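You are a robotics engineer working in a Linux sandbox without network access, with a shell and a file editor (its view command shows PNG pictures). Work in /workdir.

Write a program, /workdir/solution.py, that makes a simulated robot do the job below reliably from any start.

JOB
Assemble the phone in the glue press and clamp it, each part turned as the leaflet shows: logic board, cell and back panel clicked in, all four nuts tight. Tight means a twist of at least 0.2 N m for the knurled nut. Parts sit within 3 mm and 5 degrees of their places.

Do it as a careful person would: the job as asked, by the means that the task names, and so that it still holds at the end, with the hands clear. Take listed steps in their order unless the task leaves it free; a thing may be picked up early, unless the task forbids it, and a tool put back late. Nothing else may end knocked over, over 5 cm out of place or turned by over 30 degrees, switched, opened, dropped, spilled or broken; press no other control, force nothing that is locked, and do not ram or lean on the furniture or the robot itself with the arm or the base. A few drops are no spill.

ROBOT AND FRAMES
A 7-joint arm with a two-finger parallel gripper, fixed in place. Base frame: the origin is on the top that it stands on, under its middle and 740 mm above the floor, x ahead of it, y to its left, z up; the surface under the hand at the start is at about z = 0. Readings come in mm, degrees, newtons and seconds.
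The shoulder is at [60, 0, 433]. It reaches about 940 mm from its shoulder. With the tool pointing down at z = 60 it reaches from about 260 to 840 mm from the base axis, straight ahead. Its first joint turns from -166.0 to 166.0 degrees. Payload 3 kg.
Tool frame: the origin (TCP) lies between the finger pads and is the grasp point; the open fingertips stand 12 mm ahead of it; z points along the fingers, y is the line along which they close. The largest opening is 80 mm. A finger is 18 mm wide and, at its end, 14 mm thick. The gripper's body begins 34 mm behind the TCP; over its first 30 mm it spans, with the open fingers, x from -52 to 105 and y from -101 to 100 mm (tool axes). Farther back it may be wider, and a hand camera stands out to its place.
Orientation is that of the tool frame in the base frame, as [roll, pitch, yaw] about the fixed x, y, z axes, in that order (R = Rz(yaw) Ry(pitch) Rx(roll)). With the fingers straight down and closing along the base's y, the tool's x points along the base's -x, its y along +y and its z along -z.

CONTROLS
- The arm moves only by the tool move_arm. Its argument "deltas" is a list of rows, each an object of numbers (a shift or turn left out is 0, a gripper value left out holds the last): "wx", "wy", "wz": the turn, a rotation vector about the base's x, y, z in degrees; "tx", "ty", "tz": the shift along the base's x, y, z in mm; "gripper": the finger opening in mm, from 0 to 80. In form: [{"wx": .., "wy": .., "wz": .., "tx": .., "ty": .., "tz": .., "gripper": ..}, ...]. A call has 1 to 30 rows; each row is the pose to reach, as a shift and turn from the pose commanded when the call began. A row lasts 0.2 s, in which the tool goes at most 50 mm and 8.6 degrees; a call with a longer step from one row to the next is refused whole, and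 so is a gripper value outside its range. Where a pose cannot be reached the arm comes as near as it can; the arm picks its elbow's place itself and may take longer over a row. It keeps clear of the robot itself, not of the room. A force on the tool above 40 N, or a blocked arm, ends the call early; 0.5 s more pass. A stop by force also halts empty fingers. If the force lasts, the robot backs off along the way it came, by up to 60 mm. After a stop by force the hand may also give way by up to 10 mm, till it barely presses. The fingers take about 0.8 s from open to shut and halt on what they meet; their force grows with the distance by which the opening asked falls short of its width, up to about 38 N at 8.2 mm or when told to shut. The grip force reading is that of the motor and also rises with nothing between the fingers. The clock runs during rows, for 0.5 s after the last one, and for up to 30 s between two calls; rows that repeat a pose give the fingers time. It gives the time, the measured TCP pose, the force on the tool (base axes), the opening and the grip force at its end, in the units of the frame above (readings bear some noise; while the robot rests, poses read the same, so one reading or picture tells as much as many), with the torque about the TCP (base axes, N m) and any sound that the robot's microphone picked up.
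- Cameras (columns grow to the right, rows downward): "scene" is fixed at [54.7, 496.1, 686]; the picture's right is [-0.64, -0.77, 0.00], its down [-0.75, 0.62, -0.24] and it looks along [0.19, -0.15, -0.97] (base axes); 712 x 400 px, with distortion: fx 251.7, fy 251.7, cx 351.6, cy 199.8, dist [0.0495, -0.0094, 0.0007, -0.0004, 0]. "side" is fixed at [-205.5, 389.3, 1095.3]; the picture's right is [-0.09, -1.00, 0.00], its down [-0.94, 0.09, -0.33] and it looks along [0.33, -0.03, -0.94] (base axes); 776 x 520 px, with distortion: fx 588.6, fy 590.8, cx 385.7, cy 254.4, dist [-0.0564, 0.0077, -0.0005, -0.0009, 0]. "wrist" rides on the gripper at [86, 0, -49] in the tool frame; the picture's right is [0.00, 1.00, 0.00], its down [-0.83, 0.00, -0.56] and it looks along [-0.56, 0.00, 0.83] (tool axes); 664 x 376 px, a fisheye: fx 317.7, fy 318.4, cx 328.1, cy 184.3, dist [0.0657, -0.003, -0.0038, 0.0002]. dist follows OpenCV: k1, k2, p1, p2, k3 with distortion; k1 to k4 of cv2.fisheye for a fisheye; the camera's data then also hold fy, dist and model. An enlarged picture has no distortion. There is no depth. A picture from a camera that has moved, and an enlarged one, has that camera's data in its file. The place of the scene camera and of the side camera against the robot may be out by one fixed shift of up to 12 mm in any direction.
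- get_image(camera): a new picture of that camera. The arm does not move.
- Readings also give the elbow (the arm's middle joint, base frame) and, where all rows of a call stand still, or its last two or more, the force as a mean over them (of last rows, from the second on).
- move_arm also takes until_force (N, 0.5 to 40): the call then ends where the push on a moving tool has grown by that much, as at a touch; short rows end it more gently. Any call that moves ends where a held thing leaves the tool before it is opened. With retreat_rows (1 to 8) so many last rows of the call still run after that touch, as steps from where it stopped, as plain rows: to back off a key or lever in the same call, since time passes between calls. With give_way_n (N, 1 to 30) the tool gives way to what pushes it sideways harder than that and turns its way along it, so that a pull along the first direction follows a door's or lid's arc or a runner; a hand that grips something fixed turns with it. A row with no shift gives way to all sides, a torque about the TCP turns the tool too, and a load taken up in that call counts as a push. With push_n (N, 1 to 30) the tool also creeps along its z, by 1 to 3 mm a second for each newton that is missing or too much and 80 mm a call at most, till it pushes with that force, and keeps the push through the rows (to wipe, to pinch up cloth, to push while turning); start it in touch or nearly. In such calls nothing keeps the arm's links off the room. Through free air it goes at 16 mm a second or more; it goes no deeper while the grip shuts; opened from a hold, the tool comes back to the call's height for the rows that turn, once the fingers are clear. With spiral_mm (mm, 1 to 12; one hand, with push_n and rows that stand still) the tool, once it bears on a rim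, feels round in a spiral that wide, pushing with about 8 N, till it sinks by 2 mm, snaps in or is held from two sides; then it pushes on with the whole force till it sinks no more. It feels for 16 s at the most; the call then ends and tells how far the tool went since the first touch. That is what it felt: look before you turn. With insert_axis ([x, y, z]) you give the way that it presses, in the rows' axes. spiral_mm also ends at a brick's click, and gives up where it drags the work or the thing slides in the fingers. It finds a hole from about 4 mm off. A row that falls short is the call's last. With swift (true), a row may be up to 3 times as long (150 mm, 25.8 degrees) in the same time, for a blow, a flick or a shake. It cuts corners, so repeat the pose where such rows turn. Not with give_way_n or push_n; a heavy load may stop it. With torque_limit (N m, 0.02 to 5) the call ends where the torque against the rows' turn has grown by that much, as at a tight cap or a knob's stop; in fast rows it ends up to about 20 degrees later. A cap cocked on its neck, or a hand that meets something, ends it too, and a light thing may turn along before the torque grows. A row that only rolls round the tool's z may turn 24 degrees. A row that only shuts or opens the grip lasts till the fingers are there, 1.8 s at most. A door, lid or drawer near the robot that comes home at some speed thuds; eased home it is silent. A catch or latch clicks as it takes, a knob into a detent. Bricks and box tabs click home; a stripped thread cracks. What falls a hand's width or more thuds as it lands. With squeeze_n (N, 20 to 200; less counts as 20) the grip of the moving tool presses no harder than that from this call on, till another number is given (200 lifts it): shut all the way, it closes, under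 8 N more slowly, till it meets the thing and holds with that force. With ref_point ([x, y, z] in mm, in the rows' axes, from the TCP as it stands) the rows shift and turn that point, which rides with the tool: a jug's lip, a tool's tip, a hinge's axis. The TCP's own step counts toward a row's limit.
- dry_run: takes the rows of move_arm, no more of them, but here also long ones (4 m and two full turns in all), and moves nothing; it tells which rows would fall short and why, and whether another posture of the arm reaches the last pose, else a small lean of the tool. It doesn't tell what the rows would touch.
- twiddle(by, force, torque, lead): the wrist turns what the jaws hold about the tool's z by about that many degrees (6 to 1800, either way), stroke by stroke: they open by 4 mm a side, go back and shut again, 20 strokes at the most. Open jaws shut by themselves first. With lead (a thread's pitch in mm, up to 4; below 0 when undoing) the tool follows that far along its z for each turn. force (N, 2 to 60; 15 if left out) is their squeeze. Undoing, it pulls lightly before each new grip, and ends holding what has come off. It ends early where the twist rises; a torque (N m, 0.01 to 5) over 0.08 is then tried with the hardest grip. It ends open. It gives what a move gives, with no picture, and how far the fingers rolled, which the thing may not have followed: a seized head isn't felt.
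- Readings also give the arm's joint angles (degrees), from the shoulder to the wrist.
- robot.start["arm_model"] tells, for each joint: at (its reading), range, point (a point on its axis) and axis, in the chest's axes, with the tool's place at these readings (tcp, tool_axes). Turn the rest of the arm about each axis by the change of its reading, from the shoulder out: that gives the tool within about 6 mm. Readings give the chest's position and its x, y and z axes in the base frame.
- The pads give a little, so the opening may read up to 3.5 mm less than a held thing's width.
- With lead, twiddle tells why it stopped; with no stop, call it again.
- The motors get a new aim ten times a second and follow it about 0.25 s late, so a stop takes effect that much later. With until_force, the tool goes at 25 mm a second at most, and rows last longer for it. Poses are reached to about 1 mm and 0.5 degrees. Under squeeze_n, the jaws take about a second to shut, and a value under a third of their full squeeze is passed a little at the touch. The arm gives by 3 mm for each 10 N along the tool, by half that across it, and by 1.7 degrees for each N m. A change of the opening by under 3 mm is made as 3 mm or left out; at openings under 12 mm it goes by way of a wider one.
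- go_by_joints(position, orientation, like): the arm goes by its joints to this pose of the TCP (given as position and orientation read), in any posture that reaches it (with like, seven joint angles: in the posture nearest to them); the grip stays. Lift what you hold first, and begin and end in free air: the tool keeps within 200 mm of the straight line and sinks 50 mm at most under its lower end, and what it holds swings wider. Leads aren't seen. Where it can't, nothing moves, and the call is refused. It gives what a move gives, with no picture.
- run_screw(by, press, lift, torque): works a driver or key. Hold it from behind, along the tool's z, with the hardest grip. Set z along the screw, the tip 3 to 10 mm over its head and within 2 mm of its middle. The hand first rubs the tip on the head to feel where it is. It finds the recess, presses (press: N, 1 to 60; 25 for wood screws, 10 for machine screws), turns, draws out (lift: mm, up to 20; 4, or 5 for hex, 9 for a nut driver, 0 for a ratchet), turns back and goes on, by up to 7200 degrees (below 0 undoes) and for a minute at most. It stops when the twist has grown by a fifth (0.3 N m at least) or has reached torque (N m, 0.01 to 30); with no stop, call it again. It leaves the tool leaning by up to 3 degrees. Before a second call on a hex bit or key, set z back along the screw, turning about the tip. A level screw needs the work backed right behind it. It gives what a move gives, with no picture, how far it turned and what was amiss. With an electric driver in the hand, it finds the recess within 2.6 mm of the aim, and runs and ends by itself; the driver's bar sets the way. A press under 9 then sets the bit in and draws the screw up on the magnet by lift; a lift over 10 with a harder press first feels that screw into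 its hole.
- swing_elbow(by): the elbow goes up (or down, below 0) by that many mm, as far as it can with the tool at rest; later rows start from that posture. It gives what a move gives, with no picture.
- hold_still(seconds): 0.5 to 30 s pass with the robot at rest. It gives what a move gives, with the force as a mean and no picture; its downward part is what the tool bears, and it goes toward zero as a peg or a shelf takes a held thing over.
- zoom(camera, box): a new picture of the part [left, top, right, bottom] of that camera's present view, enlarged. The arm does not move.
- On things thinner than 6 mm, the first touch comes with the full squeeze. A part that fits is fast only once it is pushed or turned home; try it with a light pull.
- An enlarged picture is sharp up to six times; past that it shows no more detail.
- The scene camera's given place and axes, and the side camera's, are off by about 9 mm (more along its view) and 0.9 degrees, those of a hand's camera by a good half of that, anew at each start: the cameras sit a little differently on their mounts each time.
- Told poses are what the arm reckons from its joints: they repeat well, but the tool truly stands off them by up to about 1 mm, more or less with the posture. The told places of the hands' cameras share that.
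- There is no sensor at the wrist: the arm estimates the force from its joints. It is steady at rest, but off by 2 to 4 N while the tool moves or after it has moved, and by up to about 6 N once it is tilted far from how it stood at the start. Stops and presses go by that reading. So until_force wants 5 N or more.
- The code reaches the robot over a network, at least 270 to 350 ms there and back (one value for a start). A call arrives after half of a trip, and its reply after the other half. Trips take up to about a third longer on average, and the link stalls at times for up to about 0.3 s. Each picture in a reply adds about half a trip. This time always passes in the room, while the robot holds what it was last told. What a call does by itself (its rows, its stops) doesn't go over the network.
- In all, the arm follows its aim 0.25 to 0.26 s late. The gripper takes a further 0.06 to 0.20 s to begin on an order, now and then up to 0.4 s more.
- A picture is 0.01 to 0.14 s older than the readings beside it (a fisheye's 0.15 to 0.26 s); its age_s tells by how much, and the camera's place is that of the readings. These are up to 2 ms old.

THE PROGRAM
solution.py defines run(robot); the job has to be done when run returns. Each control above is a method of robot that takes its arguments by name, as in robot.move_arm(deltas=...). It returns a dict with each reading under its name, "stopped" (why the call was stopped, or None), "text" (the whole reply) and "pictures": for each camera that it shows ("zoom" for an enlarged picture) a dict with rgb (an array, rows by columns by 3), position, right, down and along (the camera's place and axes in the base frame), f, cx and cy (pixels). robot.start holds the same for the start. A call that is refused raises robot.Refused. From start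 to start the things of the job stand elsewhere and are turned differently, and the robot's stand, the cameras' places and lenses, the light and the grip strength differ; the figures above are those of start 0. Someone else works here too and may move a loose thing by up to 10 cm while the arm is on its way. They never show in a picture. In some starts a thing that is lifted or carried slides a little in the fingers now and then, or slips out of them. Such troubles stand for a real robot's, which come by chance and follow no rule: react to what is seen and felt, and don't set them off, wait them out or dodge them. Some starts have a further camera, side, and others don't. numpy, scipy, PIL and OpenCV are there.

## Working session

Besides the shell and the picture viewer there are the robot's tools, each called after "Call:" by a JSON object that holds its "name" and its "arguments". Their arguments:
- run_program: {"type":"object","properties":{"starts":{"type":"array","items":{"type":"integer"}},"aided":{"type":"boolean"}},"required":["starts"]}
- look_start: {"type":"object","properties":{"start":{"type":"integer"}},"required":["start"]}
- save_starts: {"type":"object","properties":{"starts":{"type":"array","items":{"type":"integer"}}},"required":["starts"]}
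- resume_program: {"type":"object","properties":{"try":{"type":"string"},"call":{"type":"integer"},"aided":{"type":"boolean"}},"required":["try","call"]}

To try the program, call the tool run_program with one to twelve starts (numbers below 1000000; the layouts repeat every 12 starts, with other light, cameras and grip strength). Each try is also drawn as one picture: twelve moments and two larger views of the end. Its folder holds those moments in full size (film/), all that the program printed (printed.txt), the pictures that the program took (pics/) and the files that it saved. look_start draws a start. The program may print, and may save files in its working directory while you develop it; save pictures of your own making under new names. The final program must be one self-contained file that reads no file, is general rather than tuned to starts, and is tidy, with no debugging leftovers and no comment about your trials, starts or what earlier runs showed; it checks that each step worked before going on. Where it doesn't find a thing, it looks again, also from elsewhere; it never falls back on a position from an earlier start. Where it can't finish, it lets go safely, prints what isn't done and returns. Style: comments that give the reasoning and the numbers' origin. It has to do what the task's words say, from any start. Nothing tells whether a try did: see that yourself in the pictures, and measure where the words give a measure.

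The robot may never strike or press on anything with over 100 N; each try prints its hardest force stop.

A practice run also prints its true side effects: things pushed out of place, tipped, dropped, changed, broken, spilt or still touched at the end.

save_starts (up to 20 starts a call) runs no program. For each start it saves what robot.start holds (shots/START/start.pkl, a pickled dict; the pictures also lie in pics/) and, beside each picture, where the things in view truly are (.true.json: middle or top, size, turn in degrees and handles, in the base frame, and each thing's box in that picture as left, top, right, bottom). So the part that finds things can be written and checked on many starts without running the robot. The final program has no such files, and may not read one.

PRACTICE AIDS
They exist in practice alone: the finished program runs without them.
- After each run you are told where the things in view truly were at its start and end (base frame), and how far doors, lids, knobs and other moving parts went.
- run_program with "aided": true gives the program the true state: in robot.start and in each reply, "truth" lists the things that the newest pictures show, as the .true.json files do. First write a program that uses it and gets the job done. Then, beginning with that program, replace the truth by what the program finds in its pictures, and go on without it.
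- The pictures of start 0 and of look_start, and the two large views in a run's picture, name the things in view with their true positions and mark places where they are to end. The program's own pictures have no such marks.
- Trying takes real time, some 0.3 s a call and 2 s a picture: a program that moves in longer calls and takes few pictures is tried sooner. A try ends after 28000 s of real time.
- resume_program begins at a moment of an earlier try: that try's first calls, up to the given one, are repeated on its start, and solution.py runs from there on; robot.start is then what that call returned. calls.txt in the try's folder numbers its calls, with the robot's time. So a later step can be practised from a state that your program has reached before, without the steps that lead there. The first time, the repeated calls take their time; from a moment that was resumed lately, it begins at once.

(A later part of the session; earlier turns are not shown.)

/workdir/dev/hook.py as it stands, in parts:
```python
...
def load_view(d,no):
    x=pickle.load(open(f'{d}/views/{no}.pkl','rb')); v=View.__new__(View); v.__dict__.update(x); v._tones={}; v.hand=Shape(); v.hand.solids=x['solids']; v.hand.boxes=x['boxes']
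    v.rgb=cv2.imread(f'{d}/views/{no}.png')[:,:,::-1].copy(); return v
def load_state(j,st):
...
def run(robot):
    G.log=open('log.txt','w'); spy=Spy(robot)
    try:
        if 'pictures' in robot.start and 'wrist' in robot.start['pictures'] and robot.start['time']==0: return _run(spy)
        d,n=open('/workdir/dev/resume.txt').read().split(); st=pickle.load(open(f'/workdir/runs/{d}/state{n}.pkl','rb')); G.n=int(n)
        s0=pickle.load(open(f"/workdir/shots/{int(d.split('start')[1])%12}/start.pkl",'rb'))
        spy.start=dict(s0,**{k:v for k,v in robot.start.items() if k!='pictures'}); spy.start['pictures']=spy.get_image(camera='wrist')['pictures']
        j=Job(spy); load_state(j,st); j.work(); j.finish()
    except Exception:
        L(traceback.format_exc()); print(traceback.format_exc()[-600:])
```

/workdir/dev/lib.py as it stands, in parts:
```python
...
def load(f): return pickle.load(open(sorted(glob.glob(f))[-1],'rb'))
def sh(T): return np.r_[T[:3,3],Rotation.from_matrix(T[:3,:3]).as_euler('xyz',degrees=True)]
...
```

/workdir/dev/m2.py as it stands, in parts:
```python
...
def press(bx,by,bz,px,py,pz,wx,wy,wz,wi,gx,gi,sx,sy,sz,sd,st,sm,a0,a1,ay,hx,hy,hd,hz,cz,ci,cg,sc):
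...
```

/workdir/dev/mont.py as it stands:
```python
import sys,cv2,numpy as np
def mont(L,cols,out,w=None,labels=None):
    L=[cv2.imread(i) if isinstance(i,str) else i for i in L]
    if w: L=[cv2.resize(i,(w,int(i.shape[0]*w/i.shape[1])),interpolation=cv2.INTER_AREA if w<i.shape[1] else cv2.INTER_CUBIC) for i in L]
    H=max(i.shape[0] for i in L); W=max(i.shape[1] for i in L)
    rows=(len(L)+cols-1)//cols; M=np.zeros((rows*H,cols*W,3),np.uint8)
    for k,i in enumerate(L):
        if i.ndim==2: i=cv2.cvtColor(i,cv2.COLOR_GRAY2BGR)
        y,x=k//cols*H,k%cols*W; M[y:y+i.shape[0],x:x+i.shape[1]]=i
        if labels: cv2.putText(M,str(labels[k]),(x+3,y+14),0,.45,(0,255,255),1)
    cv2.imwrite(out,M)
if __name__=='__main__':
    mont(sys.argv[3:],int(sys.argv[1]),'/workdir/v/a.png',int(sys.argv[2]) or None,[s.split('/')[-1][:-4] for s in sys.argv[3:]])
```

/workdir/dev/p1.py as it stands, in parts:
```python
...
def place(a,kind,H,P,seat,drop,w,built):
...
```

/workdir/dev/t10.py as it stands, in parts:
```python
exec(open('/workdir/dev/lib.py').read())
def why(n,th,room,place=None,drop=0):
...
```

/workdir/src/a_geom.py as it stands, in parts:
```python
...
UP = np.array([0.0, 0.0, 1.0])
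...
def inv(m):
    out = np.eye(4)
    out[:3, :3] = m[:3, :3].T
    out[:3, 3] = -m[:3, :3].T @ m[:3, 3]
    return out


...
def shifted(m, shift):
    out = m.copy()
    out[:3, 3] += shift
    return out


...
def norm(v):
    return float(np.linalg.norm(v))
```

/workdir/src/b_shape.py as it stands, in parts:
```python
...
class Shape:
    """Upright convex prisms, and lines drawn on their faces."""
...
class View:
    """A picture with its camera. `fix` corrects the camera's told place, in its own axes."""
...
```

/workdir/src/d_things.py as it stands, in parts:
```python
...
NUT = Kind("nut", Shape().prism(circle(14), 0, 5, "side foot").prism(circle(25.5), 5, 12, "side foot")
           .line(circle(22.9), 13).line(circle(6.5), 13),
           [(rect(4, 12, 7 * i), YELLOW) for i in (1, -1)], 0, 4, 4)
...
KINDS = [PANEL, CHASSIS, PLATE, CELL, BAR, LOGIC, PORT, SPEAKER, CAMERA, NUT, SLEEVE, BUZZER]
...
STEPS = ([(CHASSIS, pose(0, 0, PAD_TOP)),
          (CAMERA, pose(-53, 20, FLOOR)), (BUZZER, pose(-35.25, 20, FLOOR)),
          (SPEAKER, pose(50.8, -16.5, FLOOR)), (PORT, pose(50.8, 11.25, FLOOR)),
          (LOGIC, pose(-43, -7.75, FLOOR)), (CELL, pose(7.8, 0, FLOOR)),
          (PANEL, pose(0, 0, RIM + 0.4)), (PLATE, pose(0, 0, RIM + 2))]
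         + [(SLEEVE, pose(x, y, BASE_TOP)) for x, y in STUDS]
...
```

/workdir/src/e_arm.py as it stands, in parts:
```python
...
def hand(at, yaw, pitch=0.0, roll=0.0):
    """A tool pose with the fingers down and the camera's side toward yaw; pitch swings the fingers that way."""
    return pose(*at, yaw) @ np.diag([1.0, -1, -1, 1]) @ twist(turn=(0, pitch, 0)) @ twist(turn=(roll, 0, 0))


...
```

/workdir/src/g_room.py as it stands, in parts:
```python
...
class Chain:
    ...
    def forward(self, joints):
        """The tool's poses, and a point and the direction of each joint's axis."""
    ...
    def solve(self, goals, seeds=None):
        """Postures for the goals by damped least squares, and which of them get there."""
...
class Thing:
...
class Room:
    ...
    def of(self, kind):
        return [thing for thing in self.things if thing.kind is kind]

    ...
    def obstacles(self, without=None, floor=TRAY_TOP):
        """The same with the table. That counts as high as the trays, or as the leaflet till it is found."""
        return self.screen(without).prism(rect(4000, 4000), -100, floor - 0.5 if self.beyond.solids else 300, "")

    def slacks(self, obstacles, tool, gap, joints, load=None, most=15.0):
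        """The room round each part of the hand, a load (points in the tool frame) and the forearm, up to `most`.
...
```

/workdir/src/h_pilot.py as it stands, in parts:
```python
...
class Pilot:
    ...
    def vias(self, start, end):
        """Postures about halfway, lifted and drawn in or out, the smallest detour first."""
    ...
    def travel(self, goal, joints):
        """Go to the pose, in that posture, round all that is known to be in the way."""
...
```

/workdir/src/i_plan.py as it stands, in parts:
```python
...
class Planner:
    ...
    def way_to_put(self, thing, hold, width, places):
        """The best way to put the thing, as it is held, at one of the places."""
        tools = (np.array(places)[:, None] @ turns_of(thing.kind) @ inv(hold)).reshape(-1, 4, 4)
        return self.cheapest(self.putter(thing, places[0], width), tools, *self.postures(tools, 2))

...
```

```bash
cd /workdir && grep -n "" runs/020_start10/log.txt | sed -n '283,300p' | cut -c1-200; echo; grep -n '!' runs/020_start11/log.txt | cut -c1-200 | head -50; n=$(grep -n "take nut" runs/020_start11/log.txt | head -1 | cut -d: -f1); sed -n "$((n-5)),$((n+50))p" runs/020_start11/log.txt | cut -c1-220
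```

```text
283: 514    921 == done bar in its place real 662 cpu 122
284: 514    921 way_to_take -> cost 0.1 lean 1 drop 0.0 q [-14  40   2 154   0 -14 -93] w 25.65 [  0.  -0.  21. 180.   0.  80.] 
285: 514    921 way_to_take -> cost 1.7 lean 9 drop 0.0 q [ -21   39    1  164   -1  -14 -179] w 25.65 [   0.    0.   22. -180.    8.  160.] 
286: 514    921 way_to_take -> cost 0.1 lean 2 drop 0.0 q [-97  41  -2 139  -3  -1  76] w 25.65 [  -0.    0.   21. -180.    0. -170.] 
287: 514    921 way_to_take -> cost 0.1 lean 1 drop 0.0 q [ -94   38   -2  153   -1  -12 -106] w 25.65 [  0.  -0.  21. 180.   0.  10.] 
288: 514    921 take nut
289: 514    921  way_to_take -> cost 0.1 lean 1 drop 0.0 q [ -94   38   -2  153   -1  -12 -106] w 25.65 [  0.  -0.  21. 180.   0.  10.] 
290: 517    930  measure -> True [517] [  17.72 -357.95    8.75   -0.17    0.02 -179.41] sup[0.83, 0.83, 0.83]/3 sure 0.83 
291: 519    932  measure -> True [517, 519] [  17.6  -357.84    8.88   -0.18    0.26 -179.41] sup[0.88, 0.87, 0.93]/3 sure 0.88 
292: 524    941  settle -> False [-0.22  0.46  0.02] [-0.05  0.08 -0.19] 
293: 527    946  ! grasp raised Trouble('the fingers did not shut on it')
294: 527    946 ! take raised Trouble('the fingers did not shut on it')
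295: 529    949 way_to_take -> cost 0.1 lean 1 drop 0.0 q [-14  40   2 154   0 -14 -93] w 25.65 [  0.  -0.  21. 180.   0.  80.] 
296: 529    949 way_to_take -> cost 1.7 lean 9 drop 0.0 q [ -21   39    1  164   -1  -14 -179] w 25.65 [   0.    0.   22. -180.    8.  160.] 
297: 529    949 way_to_take -> cost 0.1 lean 2 drop 0.0 q [-97  41  -2 139  -3  -1  76] w 25.65 [  -0.    0.   21. -180.    0. -170.] 
298: 529    949 way_to_take -> cost 0.0 lean 0 drop 0.0 q [ -97   38    0  152    0  -10 -108] w 25.65 [  0.  -0.  21. 180.   0.  10.] 
299: 529    949 take nut
300: 529    949  way_to_take -> cost 0.0 lean 0 drop 0.0 q [ -97   38    0  152    0  -10 -108] w 25.65 [  0.  -0.  21. 180.   0.  10.] 

91: 186    342 ! move_arm stopped in row 11: the force on the tool passed its limit at 40 N (the readings are from after the stop); the commanded pose is now the measured one  [403.6  99.9  37.3] [-0.
92: 187    343 ! move_arm stopped in row 3: the force on the tool passed its limit at 40 N (the readings are from after the stop); the commanded pose is now the measured one  [403.6  99.9  37.3] [-0.9
113: 216    405  ! grasp raised Trouble('the fingers did not shut on it')
114: 216    405 ! take raised Trouble('the fingers did not shut on it')
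156: 287    553 ! move_arm  along as the tool got ['heard: snap'] [471.  156.2  34.7] [-3.6  3.8  3.1] gap 0.00
177: 322    612 ! move_arm  along as the tool got ['heard: snap'] [440.6 114.9  34.7] [-1.   0.2  2.1] gap 0.00
201: 354    670 ! move_arm  along as the tool got ['heard: snap'] [445.5 120.5  37.1] [-1.4  1.   2.8] gap 0.00
342: 594   1056 ! take raised Trouble('no way was found to take it')
355: 609   1087 ! put raised Trouble('no free route was found')
358: 610   1094 ! put raised Trouble('no free route was found')
361: 611   1101 ! put raised Trouble('no free route was found')
364: 612   1108 ! put raised Trouble('no free route was found')
367: 613   1114 ! put raised Trouble('no free route was found')
370: 614   1120 ! put raised Trouble('no free route was found')
373: 615   1127 ! put raised Trouble('no free route was found')
376: 616   1134 ! put raised Trouble('no free route was found')
379: 617   1141 ! put raised Trouble('no free route was found')
381: 618   1149 ! set_aside raised Trouble('no bare spot was found to put it down')
 574   1025 == done bar in its place real 790 cpu 173
 574   1025 way_to_take -> cost 7.9 lean 35 drop 0.0 q [ 43  37   3 157  58  24 -21] w 25.65 [ -1.   0.  24. 180. -35. -40.] 
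 574   1025 way_to_take -> cost 2.5 lean 8 drop 0.0 q [ -97   41    0  166    0  -20 -171] w 25.65 [  0.  -1.  22. 180.   8.  30.] 
 574   1025 way_to_take -> cost 0.4 lean 1 drop 0.0 q [ -49   42    0  139   -1   -2 -114] w 25.65 [  0.  -0.  21. 180.   0.  20.] 
 574   1025 way_to_take -> cost 0.3 lean 1 drop 0.0 q [-52  40  -1 151   0  -9 -17] w 25.65 [ -0.  -0.  21. 180.   0. -80.] 
 574   1025 take nut
 574   1025  way_to_take -> cost 0.3 lean 1 drop 0.0 q [-52  40  -1 151   0  -9 -17] w 25.65 [ -0.  -0.  21. 180.   0. -80.] 
 578   1034  measure -> True [578] [ 274.88 -287.53    3.73  -14.92   -0.58 -135.35] sup[0.36, 0.86, 0.86]/20 sure 0.86 
 578   1034  way_to_take -> cost 1.1 lean 7 drop 0.0 q [-53  38   0 148  -1   1 -17] w 25.65 [  -0.    0.   22. -180.    8.  -80.] 
 582   1040  measure -> True [582] [ 277.21 -289.43    2.83   -0.48   -0.12 -135.41] sup[0.77, 0.61, 0.67]/3 sure 0.77 
 582   1040  way_to_take -> cost 0.0 lean 0 drop 0.0 q [-53  40   0 151   0 -10 -27] w 25.65 [ -0.  -0.  21. 180.   0. -70.] 
 586   1045  measure -> True [586] [ 274.89 -287.06    3.59  -14.83   -1.58 -135.21] sup[0.37, 0.81, 0.81]/20 sure 0.81 
 586   1045  way_to_take -> cost 1.1 lean 7 drop 0.0 q [-52  38  -2 148  -6   1 -12] w 25.65 [ -0.   0.  22. 180.   8. -80.] 
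 590   1050  measure -> True [590] [ 276.82 -289.44    2.08   -1.24   -1.45 -135.23] sup[0.77, 0.64, 0.79]/3 sure 0.77 
 590   1050  way_to_take -> cost 0.2 lean 2 drop 0.0 q [-49  40  -3 151  -2  -9 -54] w 25.65 [ -0.  -0.  21. 180.   0. -40.] 
 594   1056  measure -> True [594] [ 274.44 -286.81    3.25  -14.94   -0.87 -135.31] sup[0.39, 0.84, 0.84]/20 sure 0.84 
 594   1056 ! take raised Trouble('no way was found to take it')
 596   1060 way_to_take -> cost 7.9 lean 35 drop 0.0 q [ 43  37   3 157  58  24 -21] w 25.65 [ -1.   0.  24. 180. -35. -40.] 
 596   1060 way_to_take -> cost 2.5 lean 8 drop 0.0 q [ -97   41    0  166    0  -20 -171] w 25.65 [  0.  -1.  22. 180.   8.  30.] 
 596   1060 way_to_take -> cost 0.4 lean 1 drop 0.0 q [ -49   42    0  139   -1   -2 -114] w 25.65 [  0.  -0.  21. 180.   0.  20.] 
 596   1060 way_to_take -> cost 1.1 lean 7 drop 0.0 q [-53  38  -1 148  -2   1 -15] w 25.65 [  -0.    0.   22. -180.    8.  -80.] 
 596   1060 take nut
 596   1060  way_to_take -> cost 0.4 lean 1 drop 0.0 q [ -49   42    0  139   -1   -2 -114] w 25.65 [  0.  -0.  21. 180.   0.  20.] 
 600   1067  measure -> True [600] [ 344.29 -331.78    0.96    0.07    0.19 -135.08] sup[0.85, 0.84, 0.86]/3 sure 0.85 
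 604   1077  measure -> True [600, 604] [ 344.4  -331.88    1.23   -0.19    0.55 -135.08] sup[0.88, 0.88, 0.92]/3 sure 0.88 
 607   1083  settle -> False [ 0.01  0.18 -0.23] [0.03 0.   0.08] 
 609   1087  grasp -> gap 24.40 25.65 
 609   1087 put
 609   1087  way_to_put -> cost 0.0 lean 0 drop 0.0 q [ 14  34   0 139   0   7  29] 
 609   1087 ! put raised Trouble('no free route was found')
 610   1094 put
 610   1094  way_to_put -> cost 0.0 lean 0 drop 0.0 q [ 14  34   0 139   0   7  29] 
 610   1094 ! put raised Trouble('no free route was found')
 611   1101 put
 611   1101  way_to_put -> cost 0.0 lean 0 drop 0.0 q [ 14  34   0 139   0   7  29] 
 611   1101 ! put raised Trouble('no free route was found')
 612   1108 put
 612   1108  way_to_put -> cost 0.0 lean 0 drop 0.0 q [ 14  34   0 139   0   7  29] 
 612   1108 ! put raised Trouble('no free route was found')
 613   1114 put
 613   1114  way_to_put -> cost 0.0 lean 0 drop 0.0 q [ 14  34   0 139   0   7  29] 
 613   1114 ! put raised Trouble('no free route was found')
 614   1120 put
 614   1120  way_to_put -> cost 0.0 lean 0 drop 0.0 q [ 14  34   0 139   0   7  29] 
 614   1120 ! put raised Trouble('no free route was found')
 615   1127 put
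 615   1127  way_to_put -> cost 0.0 lean 0 drop 0.0 q [ 14  34   0 139   0   7  29] 
 615   1127 ! put raised Trouble('no free route was found')
 616   1134 put
 616   1134  way_to_put -> cost 0.0 lean 0 drop 0.0 q [ 14  34   0 139   0   7  29] 
 616   1134 ! put raised Trouble('no free route was found')
 617   1141 put
 617   1141  way_to_put -> cost 0.0 lean 0 drop 0.0 q [ 14  34   0 139   0   7  29] 
 617   1141 ! put raised Trouble('no free route was found')
 618   1149 set_aside
 618   1149 ! set_aside raised Trouble('no bare spot was found to put it down')
```

```bash
cd /workdir && sed -n '76,135p' runs/020_start11/log.txt | cut -c1-200; cat dev/lib.py; grep -n "^52[4-7]\|^ *52[4-7] " runs/020_start10/calls.txt | cut -c1-200; ls runs/020_start10 | head -50
```

```text
 162    301 == done buzzer in its place real 252 cpu 87
 162    301 take speaker
 162    301  way_to_take -> cost 4.7 lean 1 drop 0.0 q [  34   53    0  105   -1   22 -101] w 17.10 [  0.   0.  14. 180.   0.  90.] 
 165    309  measure -> True [165] [ 568.6   346.42   15.7     0.07   -0.01 -135.07] sup[0.84, 0.84, 0.83]/3 sure 0.76 
 167    311  measure -> True [165, 167] [ 568.48  346.26   16.62    1.47    0.22 -135.11] sup[0.9, 0.81, 1.0]/3 sure 0.89 
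 170    317  settle -> False [ 0.23 -0.35 -0.22] [ 0.11 -0.   -0.08] 
 172    320  grasp -> gap 16.30 17.10 
 172    320 put
 172    320  way_to_put -> cost 4.8 lean 0 drop 12.0 q [  15   38    0  154    0  -11 -119] 
 176    325  measure_hold -> True [176] [ 0.37  0.89  0.2  -0.44 -0.3  -0.15] sup[0.74]/1 sure 0.00
 177    325  measure_press -> True [174, 177] [ 446.45  120.03    0.65 -134.99] sup[0.95]/1 sure 0.00 
 179    330  settle -> False [-0.18 -0.02 -0.16] [-0.08  0.03 -0.28] 
 179    330  release [ 0.16 -0.11 11.79  0.03 -0.08 -0.28]
 182    333 inspect -> [182] [ 0.38  4.21  6.2  -1.39 -0.52  0.62] sup[0.7]/1 sure 0.59 
 182    333 way_to_touch -> cost 1.5 lean 0 drop 0.0 q [  16   37    0  154    0  -11 -119] [ 44.8 -16.5  37.  180.    0.   90. ] 
 186    342 ! move_arm stopped in row 11: the force on the tool passed its limit at 40 N (the readings are from after the stop); the commanded pose is now the measured one  [403.6  99.9  37.3] [-0.5  
 187    343 ! move_arm stopped in row 3: the force on the tool passed its limit at 40 N (the readings are from after the stop); the commanded pose is now the measured one  [403.6  99.9  37.3] [-0.9  0
 187    343 touch -> 24.62 
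 188    345 stands_proud -> True 
 192    349 measure_press -> True [190, 192] [ 445.89  119.97    0.69 -135.05] sup[0.89]/1 sure 0.00 
 192    349 inspect -> [190, 192] [ 0.72  2.85  0.55  6.85 -0.41 -0.08] sup[0.81]/1 sure 0.81 
 192    349 rub 0
 192    349  way_to_touch -> cost 2.1 lean 0 drop 0.0 q [  16   37    0  154    0  -11 -119] [ 44.8 -10.5  37.  180.    0.   90. ] 
 196    358  . move_arm  along as the tool got  [407.2  95.3  37.1] [-1.3  0.2 -1.2] gap 0.00
 197    359  . move_arm  along as the tool got  [407.1  95.4  37.1] [-3.   0.7 -1.1] gap 0.00
 197    359  touch -> 24.38 
 199    364 way_to_touch -> cost 1.5 lean 0 drop 0.0 q [  16   37    0  154    0  -11 -119] [ 44.8 -16.5  37.  180.    0.   90. ] 
 203    372 . move_arm  along as the tool got  [403.  100.2  34.8] [-2.2  3.   0.2] gap 0.00
 204    374 . move_arm  along as the tool got  [402.8 100.5  34.8] [-1.2  2.3  0.5] gap 0.00
 204    374 touch -> 22.06 
 205    376 stands_proud -> False 
 205    376 == done speaker in its place real 297 cpu 92
 205    376 take port board
 205    376  way_to_take -> cost 4.8 lean 1 drop 0.0 q [ 33  48   0 118   1  14  75] w 17.10 [  -0.    0.   13. -180.    0.  -90.] 
 208    386  measure -> True [208] [ 529.97  300.6    16.04   -0.08   -0.03 -135.17] sup[0.76, 0.76, 0.75]/14 sure 0.65 
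 210    390  measure -> True [208, 210] [ 529.93  300.29   16.61   -0.35   -0.03 -135.04] sup[0.72, 0.73, 0.79]/14 sure 0.69 [5s]
 213    401  settle -> False [ 0.29  0.25 -0.01] [-0.16  0.09 -0.06] 
 216    405  ! grasp raised Trouble('the fingers did not shut on it')
 216    405 ! take raised Trouble('the fingers did not shut on it')
 218    408 take port board
 218    408  way_to_take -> cost 4.8 lean 0 drop 0.0 q [ 33  48   0 117   1  15  77] w 17.10 [  -0.    0.   13. -180.    0.  -90.] 
 221    414  measure -> False [221] [ 529.93  300.29   16.61   -0.35   -0.03 -135.04] sup[0.41, 0.44, 0.36]/13 sure 0.33 
 223    419  measure -> False [221, 223] [ 529.93  300.29   16.61   -0.35   -0.03 -135.04] sup[0.42, 0.46, 0.44]/13 sure 0.44 [5s]
 223    419  measure -> True [223] [532.62 297.1   15.75   0.02   0.11  14.88] sup[0.66, 0.62, 0.63]/14 sure 0.59 
 223    419  way_to_take -> cost 4.8 lean 0 drop 0.0 q [ 32  48   0 117   0  15 -73] w 17.10 [  -0.   -0.   13. -180.    0.  -90.] 
 226    435  measure -> True [226] [ 532.37  297.25   15.69    0.08   -0.03 -165.19] sup[0.72, 0.72, 0.73]/14 sure 0.69 
 226    435  way_to_take -> cost 4.8 lean 0 drop 0.0 q [ 32  48   0 117   0  15 -72] w 17.10 [  0.   0.  13. 180.   0.  90.] 
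 229    443  measure -> True [229] [ 532.62  297.44   15.47    0.07   -0.04 -165.12] sup[0.77, 0.66, 0.67]/14 sure 0.67 
 231    448  measure -> True [229, 231] [ 532.34  297.48   16.55   -0.13   -0.13 -165.04] sup[0.56, 0.78, 0.79]/4 sure 0.76 
 234    456  settle -> False [-0.08 -0.18 -0.25] [-0.09 -0.16 -0.15] 
 236    459  grasp -> gap 16.30 17.10 
 236    459 put
 236    459  way_to_put -> cost 5.0 lean 0 drop 12.4 q [  12   38    0  152    0  -10 -123] 
 240    464  measure_hold -> True [240] [ 0.28 -0.19  0.42 -0.43 -2.35  1.84] sup[0.58, 0.62]/2 sure 0.00
 241    464  measure_press -> True [238, 241] [ 445.74  120.39    0.79 -135.25] sup[0.92]/1 sure 0.00 
 243    470  settle -> False [-0.18 -0.09 -0.03] [-0.01 -0.02  0.05] 
 243    470  release [ 0.19 -0.06 12.39  0.02  0.01  0.05]
 246    474 inspect -> [246] [ 0.74  1.39  2.45  0.78 -1.61 -0.3 ] sup[0.68]/1 sure 0.66 
 246    474 way_to_touch -> cost 0.0 lean 0 drop 0.0 q [ 12  37   0 152   0  -9 -33] [ 50.8  11.3  37.  180.    0.    0. ] 
 250    485 touch -> 21.48 
import sys,pickle,glob,time,json
sys.path.insert(0,'/workdir/dev')
for _f in sorted(glob.glob('/workdir/src/*.py')): exec(compile(open(_f).read(),_f,'exec'))
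from mont import mont
from scipy.optimize import least_squares
np.set_printoptions(precision=2,suppress=True,linewidth=170)
def load(f): return pickle.load(open(sorted(glob.glob(f))[-1],'rb'))
def sh(T): return np.r_[T[:3,3],Rotation.from_matrix(T[:3,:3]).as_euler('xyz',degrees=True)]
def over(v,*ov,im=None,col=(0,255,0),step=.5):
    im=v.rgb[:,:,::-1].copy() if im is None else im
    for s,T in ov:
        uv=v.project(apply(T,s.seen(apply(inv(T),v.eye),step)[0])); uv=np.rint(uv[v.inside(uv)]).astype(int); im[uv[:,1],uv[:,0]]=col
    return im
TN={'chassis':'phone chassis','camera':'rear camera','buzzer':'buzzer motor','speaker':'ringer speaker','port board':'port board','logic board':'logic board','cell':'pouch cell','back panel':'back panel','pressure plate':'pressure plate','bar':'clamp bar','sleeve':'stop sleeve','nut':'knurled nut'}
def truth(layout,kind):
    out={}
    for f in glob.glob(f'/workdir/shots/{layout%12}/pics/*.true.json'):
        for t in json.load(open(f))['things']:
            if t['name']==TN[kind.name]: out[tuple(t['centre'])]=pose(*t['centre'][:2],t['foot_top_z'][0],t['yaw'])
    return [out[k] for k in sorted(out)]
def mkview(d):
    if isinstance(d,list): return [mkview(x) for x in d]
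    if not isinstance(d,dict): return d
    v=View.__new__(View); v.__dict__.update(d); v._tones={}; v.hand=Shape(); v.hand.solids=d.get('solids',[]); v.hand.boxes=d.get('boxes',np.tile([[-1e4]*3,[1e4]*3],(len(v.hand.solids),1,1))); return v
def survey(n): return {k:mkview(x) for k,x in load(f'/workdir/runs/*_start{n}/survey.pkl').items()}
def mkroom(n):
    S=survey(n); room=Room(load(f'/workdir/shots/{n}/start.pkl')); P=S['P']; P=pose(*P[:2,3],0,yaw_of(P))
    if n in(2,9): P=pose(450,-230,0,180)
    room.press=P; v=S['leaf']; v.camera=v.told@S['fix']; L=S['Lf'] if n in(0,2,9) else fit(LEAFLET,S['Lf'],[v]+S['scan'],(6,6,.5,.2,.2,1.5),stand_shape())[0]; room.set_leaflet(L,4); room.leaf=L
    old=load(f'/tmp/sight_all.pkl')[n]
    for k in KINDS:
        L=[T for s,T in old['nut'][:4]] if k is NUT else [shifted(T,-UP*.0) for T in truth(n,k)]
        for T in L:
            if k is NUT and tilt_of(T)<24: T=pose(*T[:2,3],8*(T[2,3]>4),0)
            if k.period: T=pose(*T[:2,3],16,yaw_of(T))
            room.things.append(Thing(k,T))
    return room
524:524 940.7 s move_arm
525:525 942.4 s move_arm
526:526 944.0 s move_arm
527:527 946.3 s move_arm
calls.txt
film
film.png
log.txt
pics
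printed.txt
solution.py
state127.pkl
state155.pkl
state187.pkl
state230.pkl
state259.pkl
state303.pkl
state338.pkl
state35.pkl
state366.pkl
state396.pkl
state425.pkl
state455.pkl
state486.pkl
state514.pkl
state566.pkl
state596.pkl
state622.pkl
state652.pkl
state71.pkl
state720.pkl
state784.pkl
state852.pkl
state924.pkl
state97.pkl
views
```

```bash
cd /workdir && cat > dev/lib2.py <<'E'
exec(open('/workdir/dev/lib.py').read())
KN={k.name:k for k in KINDS}
def load_view(d,no):
    d=d if d.startswith('/') else '/workdir/runs/'+d
    x=pickle.load(open(f'{d}/views/{no}.pkl','rb')); v=View.__new__(View); v.__dict__.update(x); v._tones={}; v.hand=Shape(); v.hand.solids=x['solids']; v.hand.boxes=x['boxes']
    v.rgb=cv2.imread(f'{d}/views/{no}.png')[:,:,::-1].copy(); return v
def state_room(d,n):
    st=pickle.load(open(f'/workdir/runs/{d}/state{n}.pkl','rb')); room=Room(load(f"/workdir/shots/{int(d.split('start')[1])%12}/start.pkl"))
    room.press=st['press']; room.beyond.__dict__.update(st['beyond'])
    for n,p,i in st['things']:
        t=Thing(KN[n],p); t.seat=None if i is None else STEPS[i][1]; room.things.append(t)
    return room
def show(d,nos,w=440):
    ims=[cv2.resize(load_view(d,n).rgb[:,:,::-1],(w,w),interpolation=cv2.INTER_AREA) if isinstance(n,int) else cv2.resize(n,(w,w),interpolation=cv2.INTER_AREA) for n in nos]
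    for im,n in zip(ims,nos):
        if isinstance(n,int): cv2.putText(im,str(n),(5,20),0,.6,(0,255,255),1)
    c=min(len(ims),max(1,1400//w)); ims+=[ims[0]*0]*(-len(ims)%c)
    cv2.imwrite('/workdir/v/a.png',np.vstack([np.hstack(ims[i:i+c]) for i in range(0,len(ims),c)]))
E
cat > /tmp/t.py <<'E'
exec(open('/workdir/dev/lib2.py').read())
room=state_room('020_start11',574)
v=load_view('020_start11',604)
class A: pass
arm=A(); arm.tcp=v.tcp; arm.gap=24.4; arm.joints=room.chain.solve([v.tcp],[-49,42,0,139,-1,-2,-114])[0][0]
print(arm.joints, sh(v.tcp))
def gbj(g,l): print('go',sh(g),l); arm.joints=l; arm.tcp=g; return True
arm.go_by_joints=gbj
p=Pilot(arm,room); nut=min(room.of(NUT),key=lambda t:norm(t.place[:2,3]-(344,-331))); p.held=nut; p.hold=inv(shifted(v.tcp,-UP*65))@nut.place; print(sh(p.hold))
way=Planner(room).way_to_put(nut,p.hold,25.6,[room.press@STEPS[-4][1]])
goal=shifted(way.tool,way.back); print(way.joints)
print(list(room.slacks(room.obstacles(nut),arm.tcp,arm.gap,arm.joints,p.load,9)))
print(p.travel(goal,room.chain.solve([goal],way.joints)[0][0]))
show('020_start11',[578,582,586,600,604,221])
E
python3 /tmp/t.py; sed -n '596,620p' runs/020_start11/calls.txt
```

```text
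[ -49.14   29.56   -0.38  144.94   -0.93    4.62 -113.61] [ 344.7 -332.4   87.2 -179.3   -0.6 -114.9]
[  -0.41   -0.33   20.94 -179.93   -0.01   20.18]
[ 14.35  33.55   0.   139.42   0.01   6.97  79.13]
[np.float64(9.0), np.float64(9.0), np.float64(9.0), np.float64(9.0), np.float64(9.0), np.float64(9.0), np.float64(9.0), np.float64(9.0)]
False
596 1059.9 s move_arm
597 1063.5 s move_arm
598 1065.5 s go_by_joints
599 1067.3 s go_by_joints
600 1067.6 s zoom
601 1072.4 s go_by_joints
602 1074.4 s go_by_joints
603 1076.9 s go_by_joints
604 1077.2 s zoom
605 1079.1 s move_arm
606 1081.5 s move_arm
607 1083.1 s move_arm
608 1084.5 s move_arm
609 1086.8 s move_arm
610 1094.4 s move_arm
611 1101.0 s move_arm
612 1108.4 s move_arm
613 1114.2 s move_arm
614 1119.6 s move_arm
615 1126.9 s move_arm
616 1134.2 s move_arm
617 1141.4 s move_arm
618 1148.7 s move_arm
```

View /workdir/v/a.png

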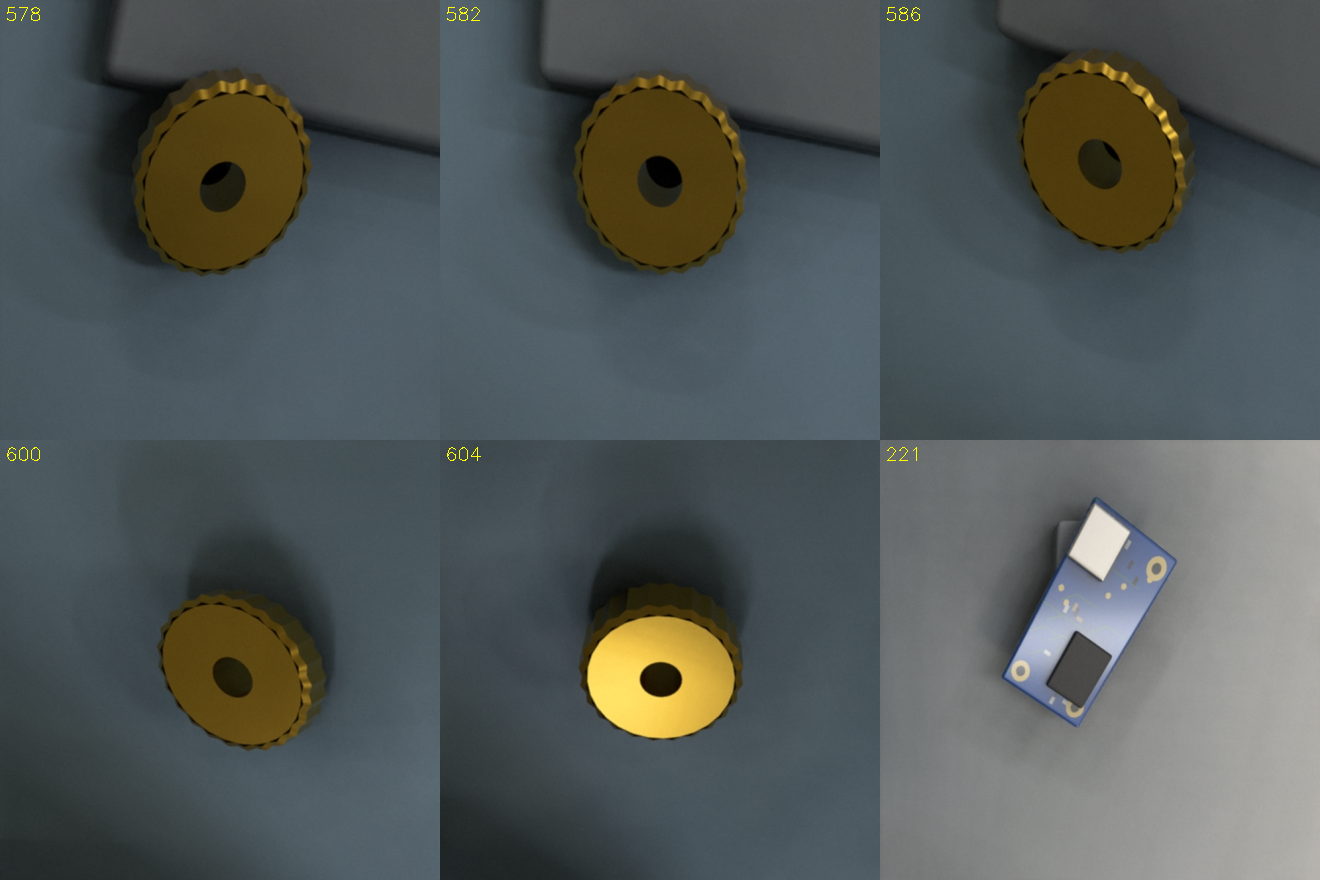

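```bash
cd /workdir && cat >> /tmp/t.py <<'E'
obs=room.obstacles(nut); J=room.chain.solve([goal],way.joints)[0][0]
print(list(room.slacks(obs,goal,arm.gap,J,p.load,9)))
def tr(a,b):
    share=np.linspace(0,1,int(np.abs(b-a).max()/3)+2)[:,None]; P=a+(b-a)*share; T=room.chain.forward(P)[0]; path=T[:,:3,3]
    print('stray',np.linalg.norm(path-path[0]-(path[-1]-path[0])*share,axis=1).max(),'z',path[0,2],path[:,2].min(),path[-1,2],'slack',np.min([list(room.slacks(obs,t,arm.gap,q,p.load,9)) for t,q in zip(T,P)],0))
tr(arm.joints,J)
for via in p.vias(arm.joints,J)[:6]: print(via); tr(arm.joints,via); tr(via,J)
E
python3 /tmp/t.py
```

```text
[ -49.14   29.56   -0.38  144.94   -0.93    4.62 -113.61] [ 344.7 -332.4   87.2 -179.3   -0.6 -114.9]
[  -0.41   -0.33   20.94 -179.93   -0.01   20.18]
[ 14.35  33.55   0.   139.42   0.01   6.97  79.13]
[np.float64(9.0), np.float64(9.0), np.float64(9.0), np.float64(9.0), np.float64(9.0), np.float64(9.0), np.float64(9.0), np.float64(9.0)]
False
[np.float64(9.0), np.float64(9.0), np.float64(9.0), np.float64(9.0), np.float64(9.0), np.float64(9.0), np.float64(9.0), np.float64(9.0)]
stray 68.21188377868567 z 87.26439060816932 87.26439060816932 97.8956047131291 slack [ -1.67 -23.01 -51.55 -51.55 -18.68   6.7  -19.68   9.  ]
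[-17.22  20.92  -0.42 159.48  -0.68  -0.88 -17.06]
stray 19.334624693300945 z 87.26439060816932 87.26439060816932 107.89508108053147 slack [  9.    -6.94 -14.14 -14.14  -1.98   9.    -4.72   9.  ]
stray 21.909553001315526 z 107.89508108053147 97.8956047131291 97.8956047131291 slack [9. 9. 9. 9. 9. 9. 9. 9.]
[-17.41  24.42  -0.21 149.21  -0.61   5.89 -17.12]
stray 16.89432845730629 z 87.26439060816932 87.26439060816932 107.89679560763594 slack [  7.06  -8.   -35.99 -35.99  -9.48   9.    -7.99   9.  ]
stray 18.088949016927895 z 107.89679560763594 97.8956047131291 97.8956047131291 slack [ 9.    9.   -4.61 -4.61  9.    9.    9.    9.  ]
[-17.03  19.67  -0.41 164.22   0.02  -4.36 -17.57]
stray 21.814419880809552 z 87.26439060816932 87.26439060816932 107.85379245327783 slack [ 9.   -2.4  -9.47 -9.48  0.11  9.    1.94  9.  ]
stray 24.51092607826562 z 107.85379245327783 97.8956047131291 97.8956047131291 slack [9. 9. 9. 9. 9. 9. 9. 9.]
[-17.44   9.15  -0.23 162.4   -0.8    7.97 -17.01]
stray 21.601764154507528 z 87.26439060816932 87.26439060816932 157.8955236039799 slack [  9.    -2.42 -10.27 -10.27   0.24   9.     1.31   9.  ]
stray 23.600746800428443 z 157.8955236039799 97.8956047131291 97.8956047131291 slack [9. 9. 9. 9. 9. 9. 9. 9.]
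[-17.39  26.45  -0.18 144.02  -0.43   9.05 -17.27]
stray 17.293359165215275 z 87.26439060816932 87.26439060816932 107.89572931937448 slack [  0.19 -19.22 -49.01 -49.01 -15.01   9.   -16.42   9.  ]
stray 17.63949872248149 z 107.89572931937448 97.8956047131291 97.8956047131291 slack [  9.     9.   -22.17 -22.17   3.9    9.     9.     9.  ]
[-17.39  14.61  -0.19 151.75  -0.44  13.16 -17.28]
stray 18.721303510956123 z 87.26439060816932 87.26439060816932 158.0099422430811 slack [  9.    -8.   -27.89 -27.89  -6.25   9.    -7.79   9.  ]
stray 19.49685896312101 z 158.0099422430811 97.8956047131291 97.8956047131291 slack [9. 9. 9. 9. 9. 9. 9. 9.]
```

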